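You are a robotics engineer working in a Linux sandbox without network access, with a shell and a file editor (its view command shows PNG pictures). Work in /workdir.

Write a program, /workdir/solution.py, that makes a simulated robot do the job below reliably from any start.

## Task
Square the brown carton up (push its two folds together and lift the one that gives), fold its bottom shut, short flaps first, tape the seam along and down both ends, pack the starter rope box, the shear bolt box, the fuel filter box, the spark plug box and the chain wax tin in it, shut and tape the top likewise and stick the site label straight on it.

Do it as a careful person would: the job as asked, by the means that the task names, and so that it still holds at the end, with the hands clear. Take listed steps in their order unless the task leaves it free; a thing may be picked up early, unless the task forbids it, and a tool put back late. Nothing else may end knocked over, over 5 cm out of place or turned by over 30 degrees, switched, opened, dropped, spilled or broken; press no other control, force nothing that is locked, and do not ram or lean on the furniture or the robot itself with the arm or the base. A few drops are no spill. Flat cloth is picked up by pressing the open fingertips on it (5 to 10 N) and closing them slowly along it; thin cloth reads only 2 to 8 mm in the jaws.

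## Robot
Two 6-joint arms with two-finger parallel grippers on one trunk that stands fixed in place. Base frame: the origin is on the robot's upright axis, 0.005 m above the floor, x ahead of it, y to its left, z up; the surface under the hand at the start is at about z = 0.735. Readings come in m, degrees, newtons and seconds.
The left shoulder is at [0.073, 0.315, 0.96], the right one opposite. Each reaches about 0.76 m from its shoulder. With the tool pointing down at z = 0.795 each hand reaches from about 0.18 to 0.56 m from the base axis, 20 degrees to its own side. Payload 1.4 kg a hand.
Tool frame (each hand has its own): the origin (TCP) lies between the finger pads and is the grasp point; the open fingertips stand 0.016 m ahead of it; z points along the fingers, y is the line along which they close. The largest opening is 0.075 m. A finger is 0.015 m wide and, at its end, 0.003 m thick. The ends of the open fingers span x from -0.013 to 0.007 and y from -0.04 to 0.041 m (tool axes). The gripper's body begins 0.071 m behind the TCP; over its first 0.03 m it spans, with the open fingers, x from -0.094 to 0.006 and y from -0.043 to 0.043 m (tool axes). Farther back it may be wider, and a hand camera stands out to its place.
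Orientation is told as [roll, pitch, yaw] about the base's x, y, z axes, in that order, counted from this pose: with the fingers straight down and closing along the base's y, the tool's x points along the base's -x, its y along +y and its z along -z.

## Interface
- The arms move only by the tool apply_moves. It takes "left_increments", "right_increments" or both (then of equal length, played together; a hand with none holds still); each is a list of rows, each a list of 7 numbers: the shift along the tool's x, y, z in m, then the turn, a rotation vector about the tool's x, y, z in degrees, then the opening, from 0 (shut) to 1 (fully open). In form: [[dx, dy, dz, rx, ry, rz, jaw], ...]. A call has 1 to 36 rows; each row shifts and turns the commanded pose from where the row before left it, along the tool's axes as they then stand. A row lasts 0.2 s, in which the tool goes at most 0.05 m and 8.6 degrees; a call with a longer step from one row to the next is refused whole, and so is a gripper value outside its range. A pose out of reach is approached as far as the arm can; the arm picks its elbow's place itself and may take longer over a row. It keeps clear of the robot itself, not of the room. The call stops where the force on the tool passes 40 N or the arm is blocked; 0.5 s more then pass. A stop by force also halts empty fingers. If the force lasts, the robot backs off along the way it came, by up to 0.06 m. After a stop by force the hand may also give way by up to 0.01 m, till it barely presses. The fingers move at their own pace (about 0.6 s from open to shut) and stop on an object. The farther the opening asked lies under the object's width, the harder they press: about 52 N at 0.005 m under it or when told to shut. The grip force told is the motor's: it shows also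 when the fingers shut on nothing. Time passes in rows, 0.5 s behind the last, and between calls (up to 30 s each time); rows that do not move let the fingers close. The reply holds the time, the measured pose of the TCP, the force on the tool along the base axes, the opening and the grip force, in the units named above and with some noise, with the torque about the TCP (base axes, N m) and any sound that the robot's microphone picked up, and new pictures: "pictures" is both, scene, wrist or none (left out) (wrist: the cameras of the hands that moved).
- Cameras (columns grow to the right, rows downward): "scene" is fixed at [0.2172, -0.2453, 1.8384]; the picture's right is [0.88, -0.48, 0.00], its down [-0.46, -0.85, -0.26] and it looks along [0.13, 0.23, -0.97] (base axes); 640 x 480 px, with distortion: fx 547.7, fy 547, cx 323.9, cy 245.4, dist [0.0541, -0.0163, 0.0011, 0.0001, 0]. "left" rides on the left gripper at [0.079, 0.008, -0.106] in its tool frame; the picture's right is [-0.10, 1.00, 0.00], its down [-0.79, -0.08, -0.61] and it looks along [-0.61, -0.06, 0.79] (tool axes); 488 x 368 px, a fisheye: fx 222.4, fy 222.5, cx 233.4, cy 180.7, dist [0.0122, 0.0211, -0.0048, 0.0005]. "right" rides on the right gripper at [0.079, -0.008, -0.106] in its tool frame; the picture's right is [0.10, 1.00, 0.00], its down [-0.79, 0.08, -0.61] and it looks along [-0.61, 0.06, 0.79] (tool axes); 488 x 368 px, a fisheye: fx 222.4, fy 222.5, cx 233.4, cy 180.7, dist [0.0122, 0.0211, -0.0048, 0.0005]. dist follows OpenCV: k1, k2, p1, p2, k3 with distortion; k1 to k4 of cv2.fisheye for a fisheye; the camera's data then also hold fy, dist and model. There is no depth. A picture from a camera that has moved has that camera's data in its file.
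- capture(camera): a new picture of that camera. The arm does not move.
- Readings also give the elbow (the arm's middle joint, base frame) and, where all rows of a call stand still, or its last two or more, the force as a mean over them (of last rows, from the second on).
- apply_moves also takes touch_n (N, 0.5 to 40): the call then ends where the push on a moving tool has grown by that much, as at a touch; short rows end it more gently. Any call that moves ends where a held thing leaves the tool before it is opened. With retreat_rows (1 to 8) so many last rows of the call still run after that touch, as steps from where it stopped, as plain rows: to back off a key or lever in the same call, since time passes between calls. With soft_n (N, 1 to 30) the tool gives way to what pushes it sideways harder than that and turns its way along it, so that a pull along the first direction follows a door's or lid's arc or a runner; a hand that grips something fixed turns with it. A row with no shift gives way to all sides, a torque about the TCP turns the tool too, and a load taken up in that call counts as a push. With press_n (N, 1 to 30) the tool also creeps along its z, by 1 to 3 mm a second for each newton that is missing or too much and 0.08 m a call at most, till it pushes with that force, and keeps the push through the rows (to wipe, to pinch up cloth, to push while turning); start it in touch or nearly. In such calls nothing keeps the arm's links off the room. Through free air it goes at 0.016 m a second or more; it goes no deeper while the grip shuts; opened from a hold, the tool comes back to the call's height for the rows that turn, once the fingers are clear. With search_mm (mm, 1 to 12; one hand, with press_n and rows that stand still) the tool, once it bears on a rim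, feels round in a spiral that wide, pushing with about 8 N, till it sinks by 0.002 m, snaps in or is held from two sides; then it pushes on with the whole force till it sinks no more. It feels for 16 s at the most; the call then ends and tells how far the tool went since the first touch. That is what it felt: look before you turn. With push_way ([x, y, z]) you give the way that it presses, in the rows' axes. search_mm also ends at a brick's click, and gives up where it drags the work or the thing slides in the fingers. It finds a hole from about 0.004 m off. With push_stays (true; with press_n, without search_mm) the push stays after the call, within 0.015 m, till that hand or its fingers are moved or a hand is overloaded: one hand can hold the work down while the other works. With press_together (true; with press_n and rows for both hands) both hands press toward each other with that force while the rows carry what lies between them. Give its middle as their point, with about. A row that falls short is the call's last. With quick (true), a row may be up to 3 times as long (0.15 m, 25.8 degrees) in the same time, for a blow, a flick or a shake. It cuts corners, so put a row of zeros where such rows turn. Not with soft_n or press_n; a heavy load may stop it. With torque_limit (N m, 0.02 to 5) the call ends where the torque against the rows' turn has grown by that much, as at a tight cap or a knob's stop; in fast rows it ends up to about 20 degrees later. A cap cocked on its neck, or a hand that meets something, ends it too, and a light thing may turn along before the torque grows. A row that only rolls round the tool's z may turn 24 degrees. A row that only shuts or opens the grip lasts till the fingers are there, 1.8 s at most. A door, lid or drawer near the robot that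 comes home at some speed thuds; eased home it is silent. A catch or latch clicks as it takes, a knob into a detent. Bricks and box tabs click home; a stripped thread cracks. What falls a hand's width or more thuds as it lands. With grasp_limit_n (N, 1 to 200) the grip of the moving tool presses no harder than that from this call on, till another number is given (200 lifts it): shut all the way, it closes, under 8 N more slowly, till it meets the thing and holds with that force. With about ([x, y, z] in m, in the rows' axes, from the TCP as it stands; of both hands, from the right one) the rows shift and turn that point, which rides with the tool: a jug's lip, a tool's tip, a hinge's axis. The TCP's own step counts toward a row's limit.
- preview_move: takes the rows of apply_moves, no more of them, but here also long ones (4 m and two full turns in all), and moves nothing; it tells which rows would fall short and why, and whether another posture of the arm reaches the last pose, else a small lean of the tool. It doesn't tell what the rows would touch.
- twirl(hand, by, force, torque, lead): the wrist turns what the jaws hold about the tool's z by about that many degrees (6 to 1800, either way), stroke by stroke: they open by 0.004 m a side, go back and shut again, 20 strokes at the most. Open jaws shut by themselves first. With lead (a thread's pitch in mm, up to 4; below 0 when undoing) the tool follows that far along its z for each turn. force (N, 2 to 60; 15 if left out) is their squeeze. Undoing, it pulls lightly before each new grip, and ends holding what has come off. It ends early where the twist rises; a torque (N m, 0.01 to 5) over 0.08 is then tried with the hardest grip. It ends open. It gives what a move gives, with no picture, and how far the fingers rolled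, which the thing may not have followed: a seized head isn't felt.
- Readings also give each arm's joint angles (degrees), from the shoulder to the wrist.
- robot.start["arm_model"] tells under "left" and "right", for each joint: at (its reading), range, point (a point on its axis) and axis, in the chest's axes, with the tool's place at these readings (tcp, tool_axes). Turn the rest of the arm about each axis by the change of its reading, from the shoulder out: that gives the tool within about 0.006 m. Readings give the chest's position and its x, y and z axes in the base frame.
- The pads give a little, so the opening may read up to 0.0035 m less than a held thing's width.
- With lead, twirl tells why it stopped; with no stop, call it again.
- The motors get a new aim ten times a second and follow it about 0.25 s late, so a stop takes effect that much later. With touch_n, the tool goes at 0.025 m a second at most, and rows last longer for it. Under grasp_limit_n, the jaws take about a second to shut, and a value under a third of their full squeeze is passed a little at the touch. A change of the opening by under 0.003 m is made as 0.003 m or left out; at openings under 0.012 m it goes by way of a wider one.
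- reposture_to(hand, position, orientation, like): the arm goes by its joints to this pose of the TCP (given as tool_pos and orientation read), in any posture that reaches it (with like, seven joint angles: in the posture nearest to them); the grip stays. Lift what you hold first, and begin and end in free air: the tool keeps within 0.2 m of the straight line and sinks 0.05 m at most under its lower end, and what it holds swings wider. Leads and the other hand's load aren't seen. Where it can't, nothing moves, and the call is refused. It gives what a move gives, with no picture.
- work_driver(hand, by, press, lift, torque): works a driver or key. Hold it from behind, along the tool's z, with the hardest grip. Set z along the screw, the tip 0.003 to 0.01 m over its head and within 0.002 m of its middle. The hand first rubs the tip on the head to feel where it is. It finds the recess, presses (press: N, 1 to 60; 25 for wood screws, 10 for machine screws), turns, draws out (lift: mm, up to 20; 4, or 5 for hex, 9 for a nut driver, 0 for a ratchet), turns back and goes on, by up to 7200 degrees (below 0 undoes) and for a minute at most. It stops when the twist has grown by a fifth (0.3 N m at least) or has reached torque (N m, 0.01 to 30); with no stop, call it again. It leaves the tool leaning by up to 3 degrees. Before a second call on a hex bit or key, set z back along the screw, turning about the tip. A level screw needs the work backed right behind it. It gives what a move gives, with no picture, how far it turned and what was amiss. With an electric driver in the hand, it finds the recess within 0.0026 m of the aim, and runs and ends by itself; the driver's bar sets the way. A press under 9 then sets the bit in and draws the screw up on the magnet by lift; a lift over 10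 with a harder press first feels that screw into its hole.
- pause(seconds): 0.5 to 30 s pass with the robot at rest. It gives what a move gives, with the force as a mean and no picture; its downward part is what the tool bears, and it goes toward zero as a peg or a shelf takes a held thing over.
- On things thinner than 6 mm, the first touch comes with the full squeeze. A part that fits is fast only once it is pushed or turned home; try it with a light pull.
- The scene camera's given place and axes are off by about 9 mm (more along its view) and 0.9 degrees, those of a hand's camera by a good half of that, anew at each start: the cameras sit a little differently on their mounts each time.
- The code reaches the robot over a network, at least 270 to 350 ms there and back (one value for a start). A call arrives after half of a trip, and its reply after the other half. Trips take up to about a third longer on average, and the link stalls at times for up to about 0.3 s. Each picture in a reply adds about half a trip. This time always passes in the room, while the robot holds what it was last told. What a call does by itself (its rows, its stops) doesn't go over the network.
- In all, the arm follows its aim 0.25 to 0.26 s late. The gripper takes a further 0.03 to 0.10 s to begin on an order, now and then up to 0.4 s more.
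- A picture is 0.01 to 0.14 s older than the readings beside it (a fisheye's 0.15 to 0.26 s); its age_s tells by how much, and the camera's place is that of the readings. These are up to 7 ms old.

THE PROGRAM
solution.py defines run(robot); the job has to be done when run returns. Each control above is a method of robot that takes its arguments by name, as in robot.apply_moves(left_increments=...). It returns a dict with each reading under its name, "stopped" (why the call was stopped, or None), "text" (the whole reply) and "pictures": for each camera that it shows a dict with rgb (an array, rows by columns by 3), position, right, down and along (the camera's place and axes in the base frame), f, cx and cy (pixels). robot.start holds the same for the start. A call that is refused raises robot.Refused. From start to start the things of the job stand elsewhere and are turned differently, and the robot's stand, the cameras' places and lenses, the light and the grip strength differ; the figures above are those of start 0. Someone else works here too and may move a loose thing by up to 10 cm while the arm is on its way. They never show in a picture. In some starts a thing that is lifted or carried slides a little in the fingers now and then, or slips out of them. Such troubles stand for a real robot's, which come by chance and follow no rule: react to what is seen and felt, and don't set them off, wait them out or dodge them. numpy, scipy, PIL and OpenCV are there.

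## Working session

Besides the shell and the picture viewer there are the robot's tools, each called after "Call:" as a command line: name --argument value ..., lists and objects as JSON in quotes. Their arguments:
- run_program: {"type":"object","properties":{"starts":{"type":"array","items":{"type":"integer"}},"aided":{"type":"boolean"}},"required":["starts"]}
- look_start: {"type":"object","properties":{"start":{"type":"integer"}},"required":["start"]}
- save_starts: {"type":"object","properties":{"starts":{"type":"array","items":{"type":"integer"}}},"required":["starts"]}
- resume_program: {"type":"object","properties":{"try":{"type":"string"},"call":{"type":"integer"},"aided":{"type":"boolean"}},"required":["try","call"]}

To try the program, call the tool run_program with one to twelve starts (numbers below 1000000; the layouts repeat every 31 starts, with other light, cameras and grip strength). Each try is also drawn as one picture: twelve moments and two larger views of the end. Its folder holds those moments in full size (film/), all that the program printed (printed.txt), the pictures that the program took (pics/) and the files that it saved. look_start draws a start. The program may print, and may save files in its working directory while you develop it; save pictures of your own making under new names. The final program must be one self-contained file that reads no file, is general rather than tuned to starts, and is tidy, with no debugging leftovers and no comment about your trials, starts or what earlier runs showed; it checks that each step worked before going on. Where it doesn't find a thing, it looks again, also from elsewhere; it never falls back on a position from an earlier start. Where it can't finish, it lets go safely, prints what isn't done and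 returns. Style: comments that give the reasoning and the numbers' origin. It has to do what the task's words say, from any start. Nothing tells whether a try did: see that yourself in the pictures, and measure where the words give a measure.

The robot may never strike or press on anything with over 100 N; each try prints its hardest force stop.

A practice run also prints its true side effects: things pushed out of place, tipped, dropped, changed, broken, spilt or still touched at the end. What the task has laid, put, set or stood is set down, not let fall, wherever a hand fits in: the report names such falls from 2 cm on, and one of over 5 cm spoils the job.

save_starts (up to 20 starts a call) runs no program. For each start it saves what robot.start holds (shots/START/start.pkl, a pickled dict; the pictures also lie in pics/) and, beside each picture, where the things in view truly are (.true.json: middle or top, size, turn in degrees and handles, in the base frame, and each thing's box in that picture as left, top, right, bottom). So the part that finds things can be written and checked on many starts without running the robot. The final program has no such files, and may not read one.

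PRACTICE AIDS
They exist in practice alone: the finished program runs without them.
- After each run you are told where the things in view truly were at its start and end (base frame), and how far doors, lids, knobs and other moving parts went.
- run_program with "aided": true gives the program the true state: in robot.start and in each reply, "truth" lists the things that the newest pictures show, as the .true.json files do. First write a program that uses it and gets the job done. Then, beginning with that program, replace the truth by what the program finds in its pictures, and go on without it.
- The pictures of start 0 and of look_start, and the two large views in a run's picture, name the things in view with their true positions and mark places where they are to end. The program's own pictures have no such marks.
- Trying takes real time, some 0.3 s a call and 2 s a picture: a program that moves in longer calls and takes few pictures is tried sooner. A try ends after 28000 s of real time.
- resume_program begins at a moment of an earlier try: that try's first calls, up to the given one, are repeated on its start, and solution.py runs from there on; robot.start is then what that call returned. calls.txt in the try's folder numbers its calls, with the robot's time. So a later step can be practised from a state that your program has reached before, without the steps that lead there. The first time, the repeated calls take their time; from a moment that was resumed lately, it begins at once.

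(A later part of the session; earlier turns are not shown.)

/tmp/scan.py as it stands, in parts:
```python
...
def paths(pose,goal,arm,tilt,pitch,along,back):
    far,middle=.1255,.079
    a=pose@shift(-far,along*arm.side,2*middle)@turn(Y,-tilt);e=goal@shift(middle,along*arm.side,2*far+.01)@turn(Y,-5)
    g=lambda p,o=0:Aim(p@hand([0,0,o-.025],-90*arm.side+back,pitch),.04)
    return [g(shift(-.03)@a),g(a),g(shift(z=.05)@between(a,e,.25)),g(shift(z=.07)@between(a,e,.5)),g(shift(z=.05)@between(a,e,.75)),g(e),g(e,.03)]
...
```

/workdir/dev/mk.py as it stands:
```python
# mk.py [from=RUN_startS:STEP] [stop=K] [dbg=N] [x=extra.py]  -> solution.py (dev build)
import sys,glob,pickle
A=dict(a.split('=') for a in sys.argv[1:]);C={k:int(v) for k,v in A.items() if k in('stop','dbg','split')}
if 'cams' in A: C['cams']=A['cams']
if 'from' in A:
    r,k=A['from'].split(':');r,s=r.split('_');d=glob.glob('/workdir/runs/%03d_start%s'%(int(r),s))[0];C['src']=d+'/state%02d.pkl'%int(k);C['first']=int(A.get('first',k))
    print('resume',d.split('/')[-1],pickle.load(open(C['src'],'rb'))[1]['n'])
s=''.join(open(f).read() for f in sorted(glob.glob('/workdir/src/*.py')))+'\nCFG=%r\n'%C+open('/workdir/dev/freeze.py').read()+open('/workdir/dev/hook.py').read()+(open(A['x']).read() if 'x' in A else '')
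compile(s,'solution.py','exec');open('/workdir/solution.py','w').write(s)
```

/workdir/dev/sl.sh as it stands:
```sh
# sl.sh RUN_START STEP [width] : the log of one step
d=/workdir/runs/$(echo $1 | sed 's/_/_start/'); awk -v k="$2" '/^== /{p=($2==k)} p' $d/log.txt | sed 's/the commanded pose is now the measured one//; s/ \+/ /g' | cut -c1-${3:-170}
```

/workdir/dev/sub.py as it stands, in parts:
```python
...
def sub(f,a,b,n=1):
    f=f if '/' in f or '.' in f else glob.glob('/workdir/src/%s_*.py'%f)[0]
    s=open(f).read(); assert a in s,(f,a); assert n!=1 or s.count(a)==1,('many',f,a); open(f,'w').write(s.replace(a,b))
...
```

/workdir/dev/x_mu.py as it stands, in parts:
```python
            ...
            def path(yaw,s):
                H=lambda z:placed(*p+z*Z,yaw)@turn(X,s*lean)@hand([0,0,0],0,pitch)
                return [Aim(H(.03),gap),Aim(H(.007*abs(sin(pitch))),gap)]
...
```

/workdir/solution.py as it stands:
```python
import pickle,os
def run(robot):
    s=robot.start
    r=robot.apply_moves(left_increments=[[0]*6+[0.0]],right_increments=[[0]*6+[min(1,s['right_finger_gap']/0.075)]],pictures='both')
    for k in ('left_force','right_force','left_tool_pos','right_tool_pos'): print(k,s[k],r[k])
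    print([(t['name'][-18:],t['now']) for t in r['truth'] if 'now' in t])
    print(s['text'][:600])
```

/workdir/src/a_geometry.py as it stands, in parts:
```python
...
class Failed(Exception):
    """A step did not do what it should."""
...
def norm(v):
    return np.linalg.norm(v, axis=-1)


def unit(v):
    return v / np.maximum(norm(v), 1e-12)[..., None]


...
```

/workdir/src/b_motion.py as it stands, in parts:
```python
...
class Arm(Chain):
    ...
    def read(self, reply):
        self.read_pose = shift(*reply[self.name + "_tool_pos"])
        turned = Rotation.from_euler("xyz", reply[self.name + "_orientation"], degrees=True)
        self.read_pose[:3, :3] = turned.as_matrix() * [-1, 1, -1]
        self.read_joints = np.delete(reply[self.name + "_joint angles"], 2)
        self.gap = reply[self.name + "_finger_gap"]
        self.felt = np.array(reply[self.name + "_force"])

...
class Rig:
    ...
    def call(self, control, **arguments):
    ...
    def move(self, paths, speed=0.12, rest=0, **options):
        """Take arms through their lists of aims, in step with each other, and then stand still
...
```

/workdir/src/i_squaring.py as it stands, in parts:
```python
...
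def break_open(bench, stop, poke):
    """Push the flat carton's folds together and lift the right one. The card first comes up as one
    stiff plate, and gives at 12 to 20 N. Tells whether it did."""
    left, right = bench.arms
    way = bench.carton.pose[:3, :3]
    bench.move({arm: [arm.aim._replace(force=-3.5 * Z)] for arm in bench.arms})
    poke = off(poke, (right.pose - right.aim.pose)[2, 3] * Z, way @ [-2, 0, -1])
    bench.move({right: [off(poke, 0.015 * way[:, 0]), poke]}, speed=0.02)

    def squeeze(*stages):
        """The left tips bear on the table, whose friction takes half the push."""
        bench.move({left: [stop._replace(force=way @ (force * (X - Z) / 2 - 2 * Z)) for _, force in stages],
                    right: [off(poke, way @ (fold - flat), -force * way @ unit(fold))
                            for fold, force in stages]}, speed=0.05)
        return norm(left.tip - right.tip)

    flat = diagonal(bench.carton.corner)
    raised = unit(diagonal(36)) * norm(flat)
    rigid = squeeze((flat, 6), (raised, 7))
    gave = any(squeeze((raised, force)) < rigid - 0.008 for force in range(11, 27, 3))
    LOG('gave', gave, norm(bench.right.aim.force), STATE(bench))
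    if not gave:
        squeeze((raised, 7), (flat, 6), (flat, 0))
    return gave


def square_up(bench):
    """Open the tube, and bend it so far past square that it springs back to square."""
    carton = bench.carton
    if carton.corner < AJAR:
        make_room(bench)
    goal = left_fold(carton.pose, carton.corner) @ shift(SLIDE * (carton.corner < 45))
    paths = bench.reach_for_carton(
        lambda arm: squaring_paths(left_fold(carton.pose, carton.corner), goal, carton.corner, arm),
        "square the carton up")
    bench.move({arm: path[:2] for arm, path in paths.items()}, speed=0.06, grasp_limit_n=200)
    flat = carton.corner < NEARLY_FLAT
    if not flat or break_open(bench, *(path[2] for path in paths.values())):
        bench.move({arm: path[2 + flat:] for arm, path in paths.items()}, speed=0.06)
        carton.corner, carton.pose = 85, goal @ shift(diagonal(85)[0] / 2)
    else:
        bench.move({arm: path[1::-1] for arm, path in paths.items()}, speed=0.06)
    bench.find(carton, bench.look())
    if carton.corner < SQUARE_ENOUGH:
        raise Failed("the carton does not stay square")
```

View /workdir/v/a.png

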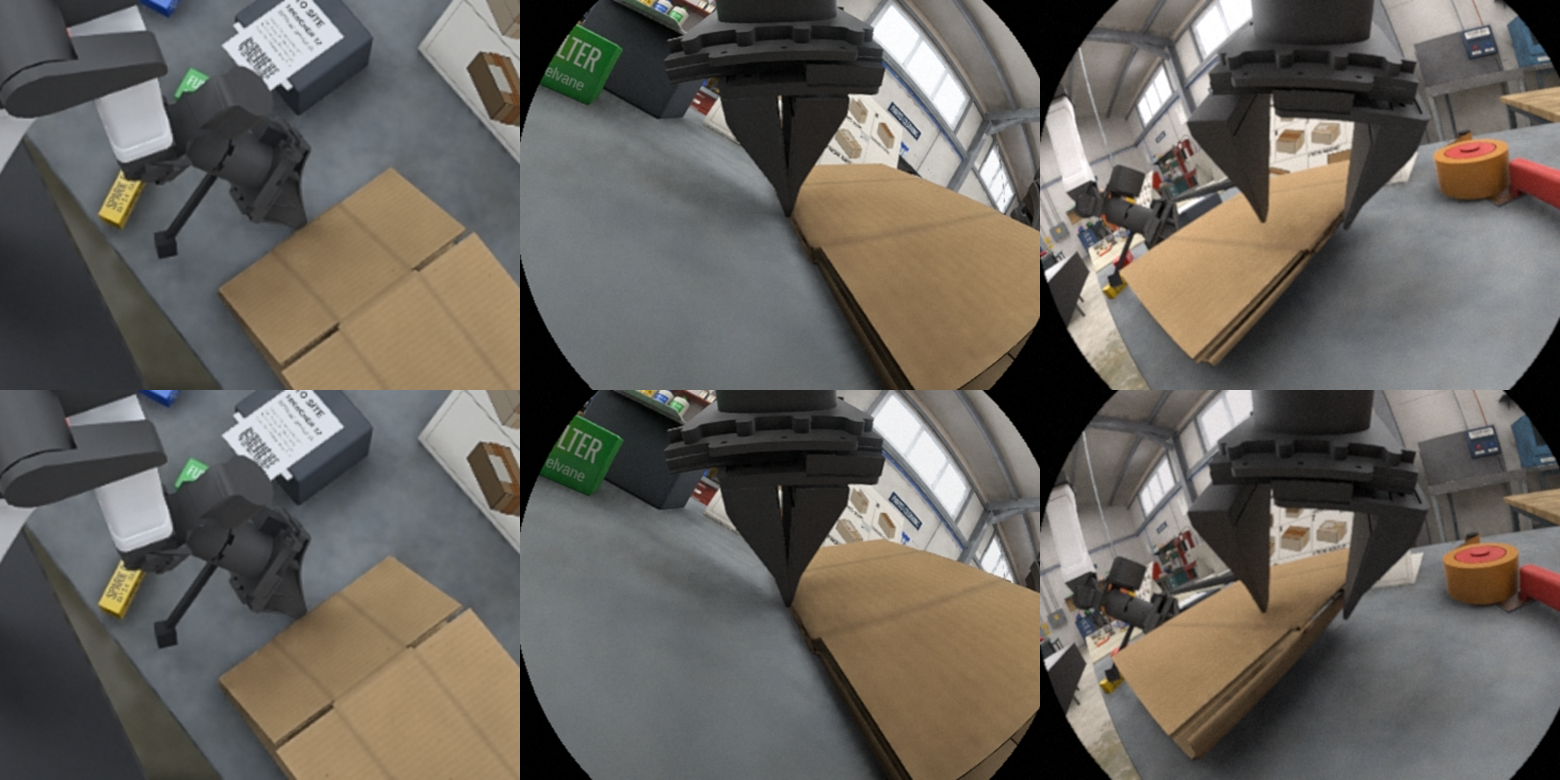

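```bash
cd /workdir && grep -n AJAR src/*.py; cat src/f_things.py
```

```text
src/d_shapes.py:116:AJAR = 4.5  # flat, its walls meet at 2 degrees; pictures tell that angle to about 2 degrees
src/f_things.py:210:        self.corner, self.flaps[:4] = values[3] if values[3] > AJAR else 2.0, values[4:]
src/i_squaring.py:157:    if carton.corner < AJAR:


# ---------------------------------------------------------------- the things on the table

class Thing:
    """A rigid thing that lies on the table: how it looks, the room it takes, and where it is."""

    def __init__(self, name, colour, faces, boxes, yaws, height=0.0, weight=0.0, centre=(0, 0, 0)):
        self.name, self.colour, self.faces, self.boxes = name, colour, faces, boxes
        self.yaws = yaws  # the ways it may lie
        self.height = height  # of its frame over the table
        self.weight, self.centre = weight, centre
        self.pose = None  # while it is not found yet, in a hand or packed
        self.home = None  # where it was first taken from
        self.arm = None  # the one on its side of the table
        self.neighbours = []

    def blocks(self):
        return [] if self.pose is None else [block(*box, self.pose) for box in self.boxes]

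    def blocks_at_home(self):
        return [] if self.home is None else [block(*box, self.home) for box in self.boxes]

    def screens(self):
        """The blocks of the other things that are high enough to hide a part of this one."""
        blocks = [each for other in self.neighbours for each in Thing.blocks(other)]
        return [(pose, half) for pose, half in blocks if pose[2, 3] + half[2] > 0.02]

    def facing(self, tool):
        return self.pose

    def as_load(self, tool, pose=None):
        """What a tool will carry that grasps the thing where it lies, or holds it at a pose."""
        seat = inv(tool) @ (self.facing(tool) if pose is None else pose)
        blocks = [block(*box, seat) for box in self.boxes]
        return Load(self, self.weight, apply(seat, self.centre), seat, blocks, balls_on(blocks))

    def fit_at(self, views, x, y, yaw):
        def model(v):
            return {self.colour: apply(placed(v[0], v[1], self.height, v[2]), self.faces)}
        return fit(views, model, [x, y, yaw], [0.02, 0.02, 12 if len(self.yaws) > 1 else 1e-3],
                   screens=self.screens())

    def take(self, values):
        self.pose = placed(*values[:2], self.height, values[2])

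    def accept(self, found):
        """Take a fit's values if it is good; less will do if it only confirms what was believed."""
        stayed = self.pose is not None and norm(found.values[:2] - self.pose[:2, 3]) < 0.012
        good = found.match > (0.4 if stayed else 0.55) and found.shown > 100
        if good:
            self.take(found.values)
        return good

    def refit(self, views):
        """Correct the pose by views in which the thing should be about where it was."""
        return self.accept(self.fit_at(views, *self.pose[:2, 3], yaw_of(self.pose)))

    def fits_on(self, views, free):
        level = self.height + self.faces[..., 2].mean()
        plan = np.where(free, from_above(views, self.colour, level), -1)
        return [self.fit_at(views, x, y, yaw)
                for score, x, y, yaw in likely_places(plan, self.faces, self.yaws)[:6] if score > 0.15]

    def best_fit(self, views, free):
        """Look for the thing where it was and on all the free cells of the ground plan."""
        fits = self.fits_on(views, free)
        if self.pose is not None:
            fits.append(self.fit_at(views, *self.pose[:2, 3], yaw_of(self.pose)))
        return max(fits, key=lambda found: found.match, default=Fit(np.zeros(3), 0, 0, None))


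class Gun(Thing):
    width, grip = 0.022, 200  # of its handle; as hard as the jaws can
    pitches = 34, 28, 20, 10, 0

    def __init__(self):
        super().__init__("tape gun", "gun", np.vstack([GUN_HANDLE, GUN_ROLL]), GUN_BOXES,
                         range(-110, 71, 10), GUN_HALF, 4.3, (0.015, -0.005, 0))

    @staticmethod
    def grasp(pitch=34):
        """Across the handle, just behind the roll. More pitch would put the camera on the handle."""
        return hand([-0.04 - 0.0012 * max(25 - pitch, 0), HANDLE_Y, -0.015], 0, pitch)

    def grasps(self):
        for pitch in self.pitches:
            yield (34 - pitch) / 3000, [Aim(shift(z=height) @ self.pose @ self.grasp(pitch), 0.05)
                                        for height in (0.08, 0)]


class Good(Thing):
    """One of the things to pack; its frame is in the middle of its foot."""

    grip = 12  # newtons; a light box is spoilt by a hard grip
    pitches = -2, -5, 1, 5, 12, -12, 24, 36, 48

    def __init__(self, name, colour, size):
        self.size = length, width, height = size
        self.width, self.round = width, length == width
        box = (-length / 2, length / 2, -width / 2, width / 2, 0, height)
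        outline = circle(0, 0, length / 2) if self.round else rectangle(*box[:4])
        super().__init__(name, colour, prism(outline, 0, height), [box],
                         [0] if self.round else range(0, 180, 30), 0.0, 0.7, height / 2 * Z)

    def facing(self, tool):
        """Of its poses that look alike, the one whose y is nearest to the tool's."""
        off = wrap(yaw_of(tool @ turn(Z, 90)) - 90 - yaw_of(self.pose))
        return self.pose @ turn(Z, off if self.round else 180 * (abs(off) > 90))

    def grasp(self, pitch=-3, lean=0):
        """Across its width, half way down. Held off its middle, it would swivel between the pads."""
        return hand([0.012 * sin(pitch), 0, self.size[2] / 2 + 0.002], 0, pitch, lean)

    def grasps(self):
        outward = np.degrees(np.arctan2(*(self.pose - self.arm.shoulder)[1::-1, 3]))
        yaws = outward + np.arange(-75, 76, 25) if self.round else yaw_of(self.pose) + np.array([0, 180])
        gap = min(self.width + 0.022, OPENING)
        for yaw, pitch, lean in itertools.product(yaws, self.pitches, (0, -8, 8, -16, 16)):
            rise = gap / 2 * abs(sin(lean))  # of one open finger, while the other sinks as much
            pose = placed(*self.pose[:2, 3], -rise, yaw) @ self.grasp(pitch, lean)
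            if 4 * rise < self.size[2] + 0.004:
                yield (abs(pitch) / 6000 + abs(lean) / 2000 + abs(wrap(yaw - outward)) / 1e5,
                       [Aim(shift(z=height) @ pose, gap) for height in (0.06, 0.03, 0)])


class Carton(Thing):
    """The carton, with its frame on the table under its middle. It changes shape: corner is the
    angle between its walls, flaps how far each is folded in, and tilt how it rests."""

    name, colour, yaws, height, pose = "carton", "card", range(-135, -40, 5), 0.0, None

    def __init__(self):
        self.corner, self.flaps, self.tilt = 2.0, np.zeros(8), turn(X, 90)
        self.taped = False  # whether the flaps at +z are

    def at(self, pose):
        """A likeness of the carton at another pose."""
        other = copy.copy(self)
        other.pose, other.flaps = pose, self.flaps.copy()
        return other

    def become(self, other):
        vars(self).update(vars(other))

    def shut(self):
        """Its likeness with the upper flaps taped down."""
        other = self.at(self.pose)
        other.corner, other.flaps[:4], other.taped = 90.0, 90, True
        return other

    def tipped(self, goal):
        """Its likeness after a quarter turn away from the robot. When it then stands, its ends are
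        renamed so that +z is up."""
        other = self.at(goal)
        other.tilt = (turn(Y, 90) @ inv(ahead(self.pose)) @ self.pose @ self.tilt).round()
        if other.tilt[2, 2] < 0:
            other.tilt, other.flaps = other.tilt @ turn(Y, 180), np.roll(self.flaps, 4)
            other.corner, other.taped = 180 - self.corner, False
        if other.tilt[2, 2] > 0:
            other.pose, other.tilt = goal @ other.tilt, np.eye(4)
        other.yaws = yaw_of(other.pose) + np.arange(-40, 41, 8)
        return other

    @property
    def stands(self):
        return self.tilt[2, 2] > 0.5

    def holds(self, pose):
        return (np.abs(inv(self.pose) @ pose)[:2, 3] < [LONG / 2, SHORT / 2]).all()

    def shape(self, corner, flaps):
        faces = apply(self.tilt, carton_faces(corner, flaps))
        return faces - faces[..., 2].min() * Z

    @property
    def faces(self):
        return self.shape(self.corner, self.flaps)

    @property
    def boxes(self):
        return [np.c_[self.faces.min((0, 1)), self.faces.max((0, 1))].ravel()]

    @property
    def body(self):
        """The frame in its middle."""
        return resting(self.pose, self.tilt, carton_faces(self.corner, self.flaps))

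    @property
    def top(self):
        """The frame between the hinges of the standing carton's upper long flaps."""
        return self.body @ shift(z=HEIGHT / 2)

    def blocks(self):
        if self.pose is None:
            return []
        return [block(-length / 2, length / 2, -CARD, 0, 0, depth, self.body @ pose)
                for pose, length, depth in carton_panels(self.corner, self.flaps)]

    def fit_at(self, views, x, y, yaw):
        def model(v):
            return {"card": apply(placed(v[0], v[1], 0, v[2]),
                                  self.shape(v[3], np.r_[v[4:], self.flaps[4:]]))}
        return fit(views, model, [x, y, yaw, self.corner, *self.flaps[:4]],
                   [0.03, 0.03, 10, 10 if self.flaps.max() < 80 else 0.5, *np.where(self.taped, 0.01, 2 + self.flaps[:4] / 10)], FROM_AFAR,
                   self.screens())

    def take(self, values):
        super().take(values)
        self.corner, self.flaps[:4] = values[3] if values[3] > AJAR else 2.0, values[4:]
        self.yaws = values[2] + np.arange(-80, 81, 8)

    def fits_on(self, views, free):
        """Until it is tipped up, it may have opened by any angle."""
        believed, fits = self.corner, []
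        opening = self.pose is not None and np.allclose(self.tilt, turn(X, 90))
        for self.corner in (2, 25, 55, 85) if opening else [believed]:
            fits += super().fits_on(views, free)
            fits += [self.fit_at(views, *self.pose[:2, 3], yaw_of(self.pose))] if opening else []
        self.corner = believed
        return fits
```

```bash
cd /workdir && cat src/l_taping.py; cat dev/sub.py
```

```text
# ---------------------------------------------------------------- taping

TAB = 0.046  # the leaflet shows the tape about this far down each end
RIPS = 11  # for the whole strip: a rip is heard for about every 3 cm, and a snap where it parts
Stroke = namedtuple("Stroke", "start far_wall onto_top first_part along to_edge round_edge near_wall tab_end cut away")
# The gun's slant from the upright has to keep its side plate off the far edge, which a skew helps,
# and its blade and roll off the near one. With cost: the slants at both walls, and the skew.
GUN_TILTS = [((far - 12) / 1500 + (48 - near) / 2000, (far, near, skew))
             for far, skew in ((12, 8), (15, 11), (18, 14)) for near in (48, 43)]


def stroke_for(top, seat, far, near, skew):
    """The roller's way up the far wall, along the seam and down the near wall, where the gun is
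    tilted until the blade bites. Pushing round a corner, it would slip back; so it goes free there.
    The tape takes some 5 N to unwind, which holds the roller back by up to 2 cm."""
    def at(x, z, slant, yaw=0.0, push=(0, 0)):
        attitude = turn(Z, yaw) @ turn(X, 90) @ turn(Z, slant - 90) @ inv(seat)
        return touching(top, [x, 0, z], attitude, apply(seat, ROLLER), [push[0], 0, push[1]], None)

    wall, level = LONG / 2 + CARD + ROLLER_RADIUS, CARD + ROLLER_RADIUS - 0.002
    over = 22 + (far - 12) * 1.5
    tab_end = [at(-wall - 0.002, -TAB, near, 7, (5, 0))] * 2
    return Stroke(
        [off(at(wall + 0.016, 0.045, over + 5, -skew), -0.1 * top[:3, 1]), at(wall + 0.016, 0, far + 6, -skew),
         at(wall + 0.014, -TAB, far + 3, -skew), at(wall - 0.002, -TAB, far, -skew),
         *[at(wall - 0.002, -TAB, far, -skew, (-6.5, 0))] * 2],
        [at(wall - 0.002, -0.025, far + 1, -skew, (-6.5, 0)), at(wall - 0.002, -0.005, far + 5, -skew, (-6, 0)),
         at(wall, 0.006, far + 8, -skew / 2), at(wall, level + 0.012, over + 6)],
        [at(0.087, level + 0.012, over + 2), at(0.086, level, over + 2),
         *[at(0.086, level, over + 2, 0, (0, -5))] * 2],
        [at(0.055, level, over - 2, 0, (0, -10)), at(0.062, level, over - 2)],
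        [at(0.055, level, over - 2, 0, (0, -10)), at(-0.095, level, near, 0, (0, -10))],
        [at(-0.104, level, near, 0, (0, -8)), at(-0.104, level, near)],
        [at(-wall - 0.01, level + 0.004, near, 3), at(-wall - 0.012, -0.018, near, 7),
         *[at(-wall - 0.002, -0.018, near, 7, (2, 0))] * 2],
        [at(-wall - 0.002, -0.012, near, 7, (4.5, 0)), *tab_end],
        tab_end,
        [at(-wall, -TAB, 34, 3, (5, 0)), at(-wall - 0.005, -TAB - 0.003, 22, 0, (4, 0))],
        [at(-wall - 0.005, -TAB, 22), at(-wall - 0.03, -TAB, 22), at(-wall - 0.025, 0.04, 32)])


def shutting_paths(top):
    """The open fingers land on both long flaps and close as they press them down."""
    for yaw, pitch in itertools.product((-40, -30, -50), (40, 32, 48)):
        def at(angle, force, height=0.0):
            y, z = apply(turn(X, angle), [0, CARD, 0.06])[1:]
            gap = min((SHORT + 2 * y - 0.003) / cos(yaw), OPENING)
            return touching(top, [-0.052, 0, z + height - 0.003], hand(0 * Z, yaw, pitch), [0.006, 0, TIP], -force * Z, gap)
        yield (abs(yaw + 40) + abs(pitch - 40)) / 5000, [
            at(48, 0, 0.05), at(48, 0), *(at(angle, (angle - 48) / 4) for angle in range(55, 91, 7)), at(90, 20)]


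def steadying_paths(top):
    """A fingertip bears on the taped part of the left flap."""
    for yaw, pitch in itertools.product((-75, -60, -90, -45), (38, 48, 28)):
        def at(height, force=0):
            return touching(top, [0.025, 0.045, CARD + height - 0.003], hand(0 * Z, yaw, pitch), [0.006, 0, TIP], -force * Z)
        yield (abs(yaw + 75) + abs(pitch - 38)) / 5000, [off(at(0.05), 0.05 * top[:3, 1]), at(0.02), at(0), at(0, 20)]


def stroke_paths(top, seat):
    return [(cost, sum(stroke_for(top, seat, *tilt), [])) for cost, tilt in GUN_TILTS]


def taping_needs(bench, height):
    top, load = shift(z=height), bench.gun.as_load(Gun.grasp(), np.eye(4))
    return [Need(bench.right, stroke_paths(top, load.seat), load),
            Need(bench.left, list(shutting_paths(top))), Need(bench.left, list(steadying_paths(top)))]


def seam_is_covered(carton, view):
    """The tape is a much deeper brown than the card beside it, or paler where it shines."""
    points = [[(x, y, CARD) for x in np.linspace(-0.1, 0.1, 11)] for y in (-0.048, -0.012, 0.012, 0.048)]
    pixels = view.project(apply(carton.top, points))
    blue = np.log(sample(cv2.blur(view.rgb[..., 2], (3, 3)), pixels) + 1.0)
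    deeper = (blue[[0, 3]].mean(0) - blue[1:3].min(0))[sample(unhidden(view), pixels).all(0)]
    LOG('  seam', (100 * deeper).astype(int))
    return (np.abs(deeper) > 0.08).sum() >= len(deeper) / 2


def tape_seam(bench):
    """The left hand holds the flaps shut and the carton still while the right one runs the gun."""
    left, right = bench.arms
    carton = bench.carton
    needs = taping_needs(bench, carton.top[2, 3])
    if room_at(ahead(carton.pose), needs, bench.fixtures()) <= 0:
        bring(bench, LENGTHWISE, needs)
    make_way(bench, [], ahead(carton.pose), needs, bench.goods)
    blocks = bench.obstacles(carton, bench.gun)
    take_for(bench, bench.gun, lambda load: best_room(right, stroke_paths(ahead(carton.top), load.seat), blocks, load))

    def gun_tilt():
        return choose(GUN_TILTS, lambda tilt: room(right, sum(stroke_for(ahead(carton.top), right.load.seat, *tilt), []), blocks),
                      "run the tape gun")

    shut = bench.reach_for(carton, lambda: {
        left: choose_path(left, shutting_paths(ahead(carton.top)), blocks, "hold the flaps shut"),
        right: stroke_for(ahead(carton.top), right.load.seat, *gun_tilt()).start})[left]
    gauge(bench, right)
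    top, tilt = ahead(carton.top), gun_tilt()
    steady = choose_path(left, steadying_paths(top), blocks, "hold the carton")

    def roll(part, feel=0 * Z, dodge=0.0):
        """Do a part of the stroke. Where it ends against the carton, that tells its place. If the
        roller has met an edge, the part is done again a little aside."""
        nonlocal top
        heard = bench.move({right: getattr(stroke_for(top, right.load.seat, *tilt), part)}, speed=0.045)["heard"]
        LOG('  ', part, heard.count("rip"), "snap" in heard, STATE(bench, [right]), TRUE()[-28:])
        if dodge and abs(right.miss[2]) > 0.015:
            top = top @ shift(dodge)
            return heard + roll(part, feel)
        if norm(right.miss) > 0.04:
            raise Failed("the tape gun is held up")
        top = top @ shift(*feel * (right.miss @ top[:3, :3]))
        return heard

    bench.move({left: shut}, speed=0.05, grasp_limit_n=200)
    LOG('   shut', tilt, STATE(bench, [left]), TRUE())
    top = shift(*left.miss[:2] * (not carton.taped)) @ top  # by the flaps it drags the carton along
    first = roll("start", X, 0.012) + roll("far_wall")
    middle = roll("onto_top", Z, -0.012) + roll("first_part")
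    if "rip" in middle:
        carton.become(carton.shut())
    way_out = [(0, 0, 0), (-0.005, 0, 0.013), (-0.015, 0.1, 0.02)]
    bench.move({left: [*(off(shut[-1], top[:3, :3] @ way) for way in way_out), steady[0]]})
    middle += roll("along")
    bench.move({left: steady}, speed=0.06)
    middle += roll("to_edge") + roll("round_edge", X, -0.012)
    last = roll("near_wall", X)
    if (first + middle + last).count("rip") < RIPS:
        top = top @ shift(z=-0.012)
        last += roll("tab_end")
    last += roll("cut") + roll("away")
    bench.move({left: steady[::-1]})
    views = bench.views_of(top[:3, 3], [left], 0.3, 15)
    bench.find(carton, views)
    if (first.count("rip") < 2 or (first + middle + last).count("rip") < RIPS - 1
            or "snap" in middle or "snap" not in last):
        raise Failed("the tape has not run from end to end in one piece")
    if not seam_is_covered(carton, views[0]):
        raise Failed("a part of the seam is bare")


def lay_gun_down(bench, anywhere):
    """Back to where it lay, give or take a little; for the time being, another place will do."""
    gun = bench.gun
    places = [(np.hypot(x, y) / 5, gun.home @ shift(x, y)) for x, y in itertools.product((0, -0.015, 0.015), repeat=2)]
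    if not anywhere and standing_room(bench, bench.carton, [bench.carton.pose], gun.blocks_at_home())[0] < -0.015:
        bring(bench, LENGTHWISE, [], label_needs(bench, bench.carton.top[2, 3]), gun.blocks_at_home())
    if anywhere:
        places += [(cost + AMPLE, pose) for cost, pose in parking_places(bench, gun)]
    put(bench, gun, places)
    astray = change_of(gun.home, gun.pose)
    if not anywhere and (norm(astray[:3]) > 0.033 or norm(astray[3:]) > 18):
        raise Failed("the tape gun is not back in its place")
import glob
def sub(f,a,b,n=1):
    f=f if '/' in f or '.' in f else glob.glob('/workdir/src/%s_*.py'%f)[0]
    s=open(f).read(); assert a in s,(f,a); assert n!=1 or s.count(a)==1,('many',f,a); open(f,'w').write(s.replace(a,b))
def cut(f,a,b,new):
    f=glob.glob('/workdir/src/%s_*.py'%f)[0];s=open(f).read();i=s.index(a);j=s.index(b,i+1) if b else len(s);old=s[i:j];open(f,'w').write(s[:i]+new+s[j:]);return old
```

```bash
cd /workdir && python3 - <<'E'
exec(open('/workdir/dev/sub.py').read())
sub('i','''        bench.move({left: [stop._replace(force=way @ (force * (X - Z) / 2 - 2 * Z)) for _, force in stages],
                    right: [off(poke, way @ (fold - flat), -force * way @ unit(fold))
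                            for fold, force in stages]}, speed=0.05)
''','''        with contextlib.suppress(Failed):  # a jolt, as in bend_over
            bench.move({left: [stop._replace(force=way @ (force * (X - Z) / 2 - 2 * Z)) for _, force in stages],
                        right: [off(poke, way @ (fold - flat), -force * way @ unit(fold))
                                for fold, force in stages]}, speed=0.05)
''')
sub('i','''    gave = any(squeeze((raised, force)) < rigid - 0.008 for force in range(11, 27, 3))
''','''    gave = (bench.carton.corner > AJAR  # then it has given before
            or any(squeeze((raised, force)) < rigid - 0.008 for force in range(11, 27, 3)))
''')
sub('i','''def square_up(bench):''','''def bend_over(bench, paths):
    """As the fold opens under the fingertip, a jolt may stop the call. The tube then stays between
    the hands, which go on from the stage that they have reached."""
    for _ in range(4):
        stage = np.argmin([norm((aim.pose - bench.right.pose)[:3, 3]) for aim in paths[bench.right][:-3]])
        with contextlib.suppress(Failed):
            return bench.move({arm: path[stage:] for arm, path in paths.items()}, speed=0.06)
    raise Failed("the carton jams")


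def square_up(bench):''')
sub('i','''        bench.move({arm: path[2 + flat:] for arm, path in paths.items()}, speed=0.06)
''','''        bend_over(bench, {arm: path[2 + flat:] for arm, path in paths.items()})
''')
sub('i','''    if carton.corner < AJAR:
        make_room''','''    if carton.corner < NEARLY_FLAT:
        make_room''')
E
sh dev/sl.sh 126_30 15 250 | head -24; sh dev/sl.sh 126_23 15 250 | head -16;  sh dev/sl.sh 126_28 15 250 | head -12; python3 dev/mk.py from=126_27:1 stop=2 dbg=0
```

```text
== 15 tape the top #306 t=1046 cpu=89
 fit #308 tape gun [ 0.538 -0.198] [7] m0.75 621 d[-6 -2 0] 
 take tape gun |r e[-1 -1 6] 0d F[-1 0 2] g21
 fit #315 carton [ 0.437 -0.02 ] [-154 89 59 96 59 114] m0.54 972 d[2 1 0] btf=52 ftf=52 lbf=89 ltf=91 lw=90 rtf=96 brown=[0.408, 0.048] 26
 gauge #316 tape gun [ 3.134 -1.726 0.764] 0.7282 277.1 [1.734 1.856 0.794]
 shut (18, 48, 14) |l e[-5 3 -3] 1d F[ 1 0 20] g35 btf=90 ftf=90 lbf=89 ltf=96 lw=90 rtf=96 brown=[0.408, 0.048] 26
 start 1 False |r e[4 3 7] 1d F[ 2 2 -4] g21 f=96 brown=[0.408, 0.048] 26
 far_wall 1 False |r e[-1 -2 -2] 1d F[ 0 1 -3] g21 f=96 brown=[0.408, 0.048] 26
 onto_top 1 False |r e[-5 -1 -2] 2d F[1 0 1] g21 f=96 brown=[0.408, 0.048] 26
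 first_part 1 False |r e[ 5 -1 10] 2d F[-7 0 -7] g21 f=96 brown=[0.408, 0.048] 26
 !! #322 {'left hand out of reach, approached as far as the arm can': 'row 10 (row 10: the arm would meet the other arm; short by 0.012 m and 2.0 degrees)'} |l e[-1 -3 5] 1d F[ 1 0 -1] g34 |r e[ 6 -1 11] 2d F[-3 -1 -6] g21
 FAILED #323 a move ended early (out of reach)
 !! #325 {'left hand out of reach, approached as far as the arm can': 'row 1 (row 1: the arm would meet the other arm; short by 0.01 m and 1.0 degrees)'} |l e[-1 1 2] 1d F[ 1 -1 0] g34 |r e[ 6 -1 11] 2d F[-4 0 -6] g21
 FAILED #326 a move ended early (out of reach)
 fit #330 carton [ 0.436 -0.021] [-154 90 90 90 90 90] m0.56 893 d[-1 0 0] btf=90 ftf=90 lbf=89 ltf=96 lw=90 rtf=96 brown=[0.408, 0.048] 26
 gauge #331 tape gun [ 0.21 -0.772 0.163] 0.6428 248.8 [1.704 1.812 0.802]
 shut (18, 48, 14) |l e[-16 10 -3] 4d F[-1 2 25] g34 btf=90 fbf=90 ftf=90 lbf=89 ltf=96 lw=90 brown=[0.408, 0.048] 26
 start 1 False |r e[3 1 4] 1d F[ 7 3 -2] g21 w=90 brown=[0.408, 0.048] 26
 far_wall 1 False |r e[1 0 1] 1d F[ 7 1 -2] g21 w=90 brown=[0.408, 0.048] 26
 onto_top 1 False |r e[-4 -1 -2] 1d F[4 0 3] g21 w=90 brown=[0.408, 0.048] 26
 first_part 1 False |r e[ 2 0 14] 1d F[-4 0 -5] g21 w=90 brown=[0.408, 0.048] 26
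 !! #337 {'left hand out of reach, approached as far as the arm can': 'row 10 (row 10: the arm would meet the other arm; short by 0.005 m and 1.0 degrees)'} |l e[ 2 -5 9] 2d F[-1 2 -1] g34 |r e[ 3 -1 14] 1d F[-3 -1 -5] g21
 FAILED #338 a move ended early (out of reach)
 !! #340 {'left hand out of reach, approached as far as the arm can': 'row 1 (row 1: the arm would meet the other arm; short by 0.01 m and 1.0 degrees)'} |l e[-2 2 4] 1d F[ 2 -3 0] g34 |r e[ 3 -1 14] 1d F[-3 0 -6] g21
== 15 tape the top #286 t=953 cpu=87
 fit #288 tape gun [ 0.55 -0.21] [22] m0.78 596 d[-2 -1 0] 
 take tape gun |r e[-3 -1 -3] 0d F[1 2 2] g22
 fit #295 carton [0.444 0.005] [-153 87 60 95 60 111] m0.68 932 d[2 2 0] btf=52 ftf=52 lbf=89 ltf=96 lw=92 rtf=92 brown=[0.417, 0.072] 27
 gauge #296 tape gun [5.046 4.137 9.626] 0.2178 381.7 [2.191 3.205 1.496]
 shut (18, 48, 14) |l e[ 1 0 -1] 1d F[ 1 0 21] g34 btf=90 ftf=90 lbf=89 ltf=96 lw=92 rtf=92 brown=[0.417, 0.072] 27
 start 1 False |r e[1 3 2] 1d F[ 7 2 -3] g22 f=92 brown=[0.417, 0.072] 27
 far_wall 1 False |r e[-2 -2 -8] 1d F[ 0 1 -5] g22 f=92 brown=[0.417, 0.072] 27
 onto_top 1 False |r e[-5 -3 -6] 1d F[3 0 4] g22 f=92 brown=[0.417, 0.072] 27
 first_part 0 False |r e[13 1 1] 3d F[ 0 2 -7] g22 f=92 brown=[0.417, 0.072] 27
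 !! #302 {'left hand out of reach, approached as far as the arm can': 'row 7 (row 7: the arm would meet the other arm; short by 0.011 m and 2.0 degrees)'} |l e[ 6 -4 4] 1d F[0 2 5] g34 |r e[12 -1 3] 3d F[-2 1 -6] g22
 FAILED #303 reposture_to was refused: it found no way there; nothing moved
 FAILED #303 a move ended early (out of reach)
 !! #305 {'left hand out of reach, approached as far as the arm can': 'row 1 (row 1: the arm would meet the other arm; short by 0.021 m and 1.0 degrees)'} |l e[-1 0 0] 0d F[-1 3 2] g34 |r e[12 -1 3] 3d F[-1 0 -6] g22
 FAILED #306 reposture_to was refused: it found no way there; nothing moved
 FAILED #306 a move ended early (out of reach)
== 15 tape the top #269 t=940 cpu=88
 fit #271 tape gun [ 0.51 -0.168] [10] m0.71 615 d[-3 -1 0] 
 take tape gun |r e[-4 0 -1] 1d F[0 1 1] g21
 fit #278 carton [0.413 0.019] [ 28 89 56 112 60 92] m0.69 1033 d[1 0 1] btf=52 ftf=52 ltf=88 rbf=89 rtf=97 brown=[0.454, -0.049] -153
 gauge #279 tape gun [-0.994 1.828 0.726] 0.9638 242.8 [1.101 1.624 0.644]
 shut (18, 48, 14) |l e[ 0 1 -2] 1d F[ 2 0 21] g41 btf=90 ftf=90 ltf=95 rbf=89 rtf=97 brown=[0.454, -0.049] -153
 start 1 False |r e[0 4 4] 1d F[ 6 3 -3] g21 7 brown=[0.454, -0.049] -153
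 far_wall 1 False |r e[-3 -1 -4] 1d F[ 1 1 -4] g21 7 brown=[0.454, -0.049] -153
 onto_top 1 False |r e[-8 -5 -7] 2d F[-2 0 1] g21 7 brown=[0.454, -0.049] -153
 first_part 0 False |r e[14 -1 4] 3d F[-3 0 -9] g21 7 brown=[0.454, -0.049] -153
 !! #285 {'left hand out of reach, approached as far as the arm can': 'row 7 (row 7: the arm would meet the other arm; short by 0.006 m and 1.0 degrees)'} |l e[ 3 -4 5] 2d F[ 1 -1 2] g42 |r e[14 -1 3] 3d F[-1 0 -7] g21
 FAILED #286 reposture_to was refused: it found no way there; nothing moved
resume 126_start27 18
```

Call:
resume_program --try "126_start27" --call 18 --aided true

```text
start 27: the program ran to its end; ended at 139 s after 31 calls; force stops 0; side effects: none; picture: runs/129_start27/film.png
truly, at the start (base frame, m): brown carton middle [0.522, 0.052, 0.736], turned -84.0 degrees; starter rope box middle [0.53, 0.295, 0.746], turned -68.0 degrees; brown carton inside top [0.478, 0.047, 0.813], turned -84.0 degrees; shear bolt box middle [0.501, 0.492, 0.749], turned 57.0 degrees; fuel filter box middle [0.413, 0.349, 0.753], turned -27.0 degrees; spark plug box middle [0.375, 0.026, 0.747], turned 103.0 degrees; chain wax tin middle [0.483, -0.448, 0.752], turned -67.0 degrees; site label middle [0.669, 0.297, 0.809], turned -93.0 degrees; red tape gun middle [0.55, -0.296, 0.763], turned 11.0 degrees; brown carton right bottom flap middle [0.457, -0.141, 0.739], turned to -0.0 degrees (shut 90.0, open 0.0); brown carton back bottom flap middle [0.449, -0.106, 0.745], turned to 0.0 degrees (shut 90.0, open 0.0); brown carton right wall middle [0.542, -0.132, 0.739], turned to 2.0 degrees (shut 90.0, open 0.0); brown carton back wall middle [0.538, -0.097, 0.745], turned to 178.0 degrees (shut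 90.0, open 0.0)
truly, at the end (base frame, m): brown carton middle [0.526, -0.033, 0.736], turned -87.0 degrees; starter rope box middle [0.53, 0.295, 0.746], turned -68.0 degrees; shear bolt box middle [0.501, 0.492, 0.749], turned 57.0 degrees; fuel filter box middle [0.413, 0.349, 0.753], turned -27.0 degrees; spark plug box middle [0.389, 0.462, 0.747], turned -117.0 degrees; chain wax tin middle [0.483, -0.448, 0.752], turned -67.0 degrees; site label middle [0.669, 0.297, 0.809], turned -93.0 degrees; brown carton left wall middle [0.52, 0.076, 0.813], turned to 87.7 degrees (shut 90.0, open 0.0); brown carton left bottom flap middle [0.435, 0.071, 0.813], turned to -0.0 degrees (shut 90.0, open 0.0); brown carton left top flap middle [0.605, 0.08, 0.813], turned to -0.0 degrees (shut 90.0, open 0.0); brown carton right wall middle [0.532, -0.148, 0.813], turned to 87.7 degrees (shut 90.0, open 0.0); brown carton right bottom flap middle [0.448, -0.152, 0.813], turned to -0.0 degrees (shut 90.0, open 0.0); brown carton back wall middle [0.526, -0.039, 0.89], turned to 92.3 degrees (shut 90.0, open 0.0); brown carton right top flap middle [0.617, -0.143, 0.813], turned to -0.0 degrees (shut 90.0, open 0.0); brown carton back bottom flap middle [0.438, -0.044, 0.89], turned to 0.0 degrees (shut 90.0, open 0.0); brown carton back top flap middle [0.615, -0.034, 0.89], turned to 0.0 degrees (shut 90.0, open 0.0)
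truly, parts that move: brown carton right bottom flap turns from 90 (shut) to 0 (open) degrees: -0 at the start, -0 to -0 on the way, -0 at the end; brown carton back bottom flap turns from 90 (shut) to 0 (open) degrees: 0 at the start, 0 to 0 on the way, 0 at the end; brown carton right wall turns from 90 (shut) to 0 (open) degrees: 2 at the start, 2 to 135 on the way, 87.7 at the end; brown carton back wall turns from 90 (shut) to 0 (open) degrees: 178 at the start, 45 to 178 on the way, 92.3 at the end; brown carton left bottom flap turns from 90 (shut) to 0 (open) degrees: 0 at the start, 0 to 0 on the way, -0 at the end; brown carton left wall turns from 90 (shut) to 0 (open) degrees: 2 at the start, 2 to 135 on the way, 87.7 at the end; brown carton front bottom flap turns from 90 (shut) to 0 (open) degrees: 0 at the start, 0 to 1.2 on the way, 1.2 at the end; brown carton left top flap turns from 90 (shut) to 0 (open) degrees: 0 at the start, 0 to 0 on the way, -0 at the end
```

```bash
cd /workdir && sh dev/sl.sh 129_27 1 220 | tail -6; cat src/d_shapes.py
```

```text
 take tape gun |r e[-3 1 -2] 0d F[0 0 2] g21
 down |r e[-3 0 1] 1d F[-1 0 -2] g21
 fit #38 tape gun [ 0.657 -0.361] [-6] m0.71 438 d[2 1 0] 
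 fit #40 carton [ 0.525 -0.022] [-84 0 1 1 0 2] m1.00 912 d[1 2 0] brown=[0.522, 0.052] -84
gave True 14 |l e[ 1 1 -1] 1d F[-2 8 13] g0 |r e[-15 11 -8] 3d F[ -1 -11 5] g49
 fit #49 carton [ 0.521 -0.038] [-87 86 1 1 0 2] m1.00 658 d[-4 2 -3] lw=87 brown=[0.526, -0.033] -87


# ---------------------------------------------------------------- shapes (measured in pictures)

def prism(outline, low, high):
    """The four-cornered faces of an upright prism over a convex outline."""
    count = len(outline)
    rings = [np.c_[outline, np.full(count, z)] for z in (low, high)]
    faces = [[rings[0][i - 1], rings[0][i], rings[1][i], rings[1][i - 1]] for i in range(count)]
    faces += [ring[[i, i + 1, -i - 2, -i - 1]] for ring in rings for i in range(count // 2 - 1)]
    return np.array(faces)


def rectangle(x0, x1, y0, y1):
    return np.array([[x0, y0], [x1, y0], [x1, y1], [x0, y1]])


def circle(x, y, radius, count=12):
    angles = np.arange(count) * 360 / count
    return np.c_[x + radius * cos(angles), y + radius * sin(angles)]


def sheet(x0, x1, y0, y1, z=0.0):
    return np.c_[rectangle(x0, x1, y0, y1), np.full(4, z)][None]


def block(x0, x1, y0, y1, z0, z1, pose=np.eye(4)):
    """An obstacle: the pose of its middle and its half sizes."""
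    low, high = np.array([x0, y0, z0]), np.array([x1, y1, z1])
    return pose @ shift(*(low + high) / 2), (high - low) / 2


def balls_along(a, b, radius, spacing=None):
    count = int(norm(np.subtract(b, a)) / (spacing or radius)) + 2
    return np.c_[np.linspace(a, b, count), np.full(count, radius)]


def balls_round(faces, spacing=0.02):
    """Small balls along the faces' edges."""
    balls = [balls_along(face[i - 1], face[i], 0.001, spacing) for face in faces for i in range(4)]
    return np.unique(np.vstack(balls).round(4), axis=0)


CUBE = prism(rectangle(-1, 1, -1, 1), -1, 1)


def balls_on(blocks):
    return balls_round(np.vstack([apply(pose, CUBE[:4] * half) for pose, half in blocks]), 0.03)


def moved(pose, balls):
    """Balls (x, y, z, radius) carried by one pose or by each of an array of poses."""
    centres = balls[:, :3] @ pose[..., :3, :3].mT + pose[..., None, :3, 3]
    return np.concatenate([centres, np.broadcast_to(balls[:, 3:], centres[..., :1].shape)], -1)


def distance_to(blocks, balls):
    """The least gap between any of the blocks and each set of balls."""
    least = np.ones(balls.shape[:-2])
    for pose, half in blocks:
        out = np.abs((balls[..., :3] - pose[:3, 3]) @ pose[:3, :3]) - half
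        gaps = norm(np.maximum(out, 0)) + np.minimum(out.max(-1), 0) - balls[..., 3]
        least = np.minimum(least, gaps.min(-1))
    return least


# A finger is a wedge: its sections' height over the tip, extent along -x, and thickness.
FINGER = np.vstack([sheet(-width, 0.006, 0, thick, TIP - height) for height, width, thick in [
    (0, 0.009, 0.003), (0.01, 0.016, 0.004), (0.02, 0.025, 0.006), (0.03, 0.035, 0.009),
    (0.042, 0.047, 0.015), (0.055, 0.062, 0.022), (0.07, 0.088, 0.032)]])
PALM = prism(circle(-0.044, 0, 0.052), TIP - 0.1, TIP - 0.07)
FINGER_BALLS = balls_round(FINGER, 0.025)
PALM_BALLS = np.vstack([
    balls_round(PALM[:12], 0.03),
    balls_along([-0.044, 0, -0.08], -WRIST_TO_TCP, 0.033),  # motors
    balls_along([-0.01, 0, -0.125], [0.07, 0, -0.125], 0.012),  # the camera's stalk
    [[0.086, 0, -0.115, 0.026]]])  # the camera
# The robot's beam, mast and shoulders, with the distance that it keeps from them.
CHEST = [block(-0.15, 0.17, -0.43, 0.43, 0.03, 0.115), block(-0.12, 0.1, -0.07, 0.07, -0.7, 1),
         block(0, 0.13, 0.24, 0.36, 0, 0.28), block(0, 0.13, -0.36, -0.24, 0, 0.28)]


def body_balls(frames):
    """Balls that outline palm, wrist and forearm."""
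    return np.concatenate([
        moved(frames[..., 6, :, :], PALM_BALLS),
        moved(frames[..., 4, :, :], balls_along([-0.07, 0, 0], [-0.045, 0, 0], 0.03)),
        moved(frames[..., 3, :, :], balls_along([0, 0, 0], WRIST_LINK * Z, 0.04)),
        moved(frames[..., 2, :, :], balls_along([-0.04, 0, 0], FOREARM * Z, 0.042))], -2)


def arm_balls(frames, gap, load=Load()):
    """The same with the fingers and what they hold."""
    finger = FINGER_BALLS + [0, gap / 2, 0, 0]
    front = np.vstack([finger, finger * [1, -1, 1, 1], load.balls])
    return np.concatenate([moved(frames[..., 6, :, :], front), body_balls(frames)], -2)


def arm_blocks(frames, gap, load):
    """An arm as an obstacle for the other one."""
    half = gap / 2
    in_tool = [block(-0.035, 0.006, -half - 0.009, half + 0.009, -0.014, TIP),
               block(-0.065, 0.006, -half - 0.025, half + 0.025, -0.054, -0.014),
               block(-0.096, 0.008, -0.052, 0.052, -0.084, -0.05),
               block(-0.077, -0.011, -0.033, 0.033, -0.2, -0.084),
               block(-0.01, 0.11, -0.025, 0.025, -0.14, -0.09), *load.blocks]
    return ([(frames[6] @ pose, size) for pose, size in in_tool]
            + [block(-0.098, 0, -0.03, 0.03, -0.03, 0.03, frames[4])]
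            + [block(-0.04, 0.04, -0.04, 0.04, -0.03, length + 0.03, frames[k])
               for k, length in ((2, FOREARM), (3, WRIST_LINK))])


# The carton: the walls' lengths between their hinges (on the inner faces) and their height, the
# flaps' depth, and the card. Short flaps are hinged one card lower, so that they lie underneath.
LONG, SHORT, HEIGHT, FLAP, CARD = 0.22, 0.15, 0.101, 0.075, 0.004
AJAR = 4.5  # flat, its walls meet at 2 degrees; pictures tell that angle to about 2 degrees


def carton_walls(corner=90.0):
    """Each wall's frame (x along it, y inward, z along the tube) and length, about the middle.
    In order: at -y, +x, +y and -x. corner is the angle at the fold between the last and first."""
    half = LONG / 2 * X, SHORT / 2 * np.array([cos(corner), sin(corner), 0])
    return [(placed(*-half[1], 0), LONG), (placed(*half[0], corner), SHORT),
            (placed(*half[1], 180), LONG), (placed(*-half[0], 180 + corner), SHORT)]


def carton_panels(corner, flaps):
    """Frame, length and depth (along z) of the walls, the four flaps at +z and those at -z."""
    panels = []
    for k, (wall, length) in enumerate(carton_walls(corner)):
        rim = HEIGHT / 2 - CARD * (k % 2)
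        panels += [(wall @ shift(z=-rim), length + CARD, 2 * rim)]
        panels += [(wall @ turn(Y, 180 * end) @ shift(z=rim) @ turn(X, -flaps[k + 4 * end]),
                    length - 0.006, FLAP) for end in (0, 1)]
    return panels


def carton_faces(corner, flaps):
    return np.array([apply(pose, [[-length / 2, y, 0], [length / 2, y, 0],
                                  [length / 2, y, depth], [-length / 2, y, depth]])
                     for pose, length, depth in carton_panels(corner, flaps) for y in (0, -CARD)])


def resting(pose, tilt, faces):
    """The frame of a tilted shape that rests on the table at a pose."""
    return pose @ shift(z=-apply(tilt, faces)[..., 2].min()) @ tilt


# The things to pack: colour and size. The tin is round.
GOODS = {"starter rope box": ("blue", (0.08, 0.054, 0.024)),
         "shear bolt box": ("red", (0.07, 0.048, 0.03)),
         "fuel filter box": ("green", (0.078, 0.04, 0.038)),
         "spark plug box": ("yellow", (0.088, 0.026, 0.026)),
         "chain wax tin": ("orange", (0.054, 0.054, 0.035))}

# The tape gun as it lies on its side plate: x from the handle to the roller, z up from its middle.
GUN_HALF = 0.029
HANDLE_Y = -0.0176
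ROLLER, ROLLER_RADIUS = np.array([0.142, -0.051, 0]), 0.012
HANDLE_SECTION = np.array([[0.008, -0.015], [0.011, -0.012], [0.011, 0.012], [0.008, 0.015]])  # one half
GUN_HANDLE = np.roll(prism(np.r_[HANDLE_SECTION, -HANDLE_SECTION] + [HANDLE_Y, 0], -0.1515, -0.022), 1, -1)
GUN_ROLL = prism(circle(0.039, 0.0075, 0.055, 16), -0.025, 0.024)
GUN_BOXES = [(-0.1535, -0.02, HANDLE_Y - 0.011, HANDLE_Y + 0.011, -GUN_HALF, GUN_HALF),
             (-0.016, 0.094, -0.048, 0.0625, -GUN_HALF, GUN_HALF),
             (0.094, 0.154, -0.063, -0.01, -GUN_HALF, GUN_HALF)]

# The label about its middle, x along it and away from the robot, and the feeder under it.
LABEL_HALF = np.array([0.057, 0.038])
LABEL_SHEET = sheet(-LABEL_HALF[0], LABEL_HALF[0], -LABEL_HALF[1], LABEL_HALF[1])
FEEDER_HEIGHT = 0.0755
FEEDER_BOXES = [(-0.033, 0.085, -0.06, 0.06, -FEEDER_HEIGHT, 0), (-0.057, 0, -0.045, 0.045, -0.015, 0)]

# The table's top about its middle; the leaflet, which leans back, about the middle of its foot.
TABLE_HALF = np.array([0.35, 0.65])
TABLE_TOP = sheet(-TABLE_HALF[0], TABLE_HALF[0], -TABLE_HALF[1], TABLE_HALF[1], -0.003)
LEAFLET_SHEET = apply(turn(Y, -62), sheet(0, 0.3, -0.21, 0.21))
LEAFLET_BOXES = [(0.035 * k, 0.2, -0.21, 0.21, 0, 0.067 * (k + 1)) for k in range(4)]
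```

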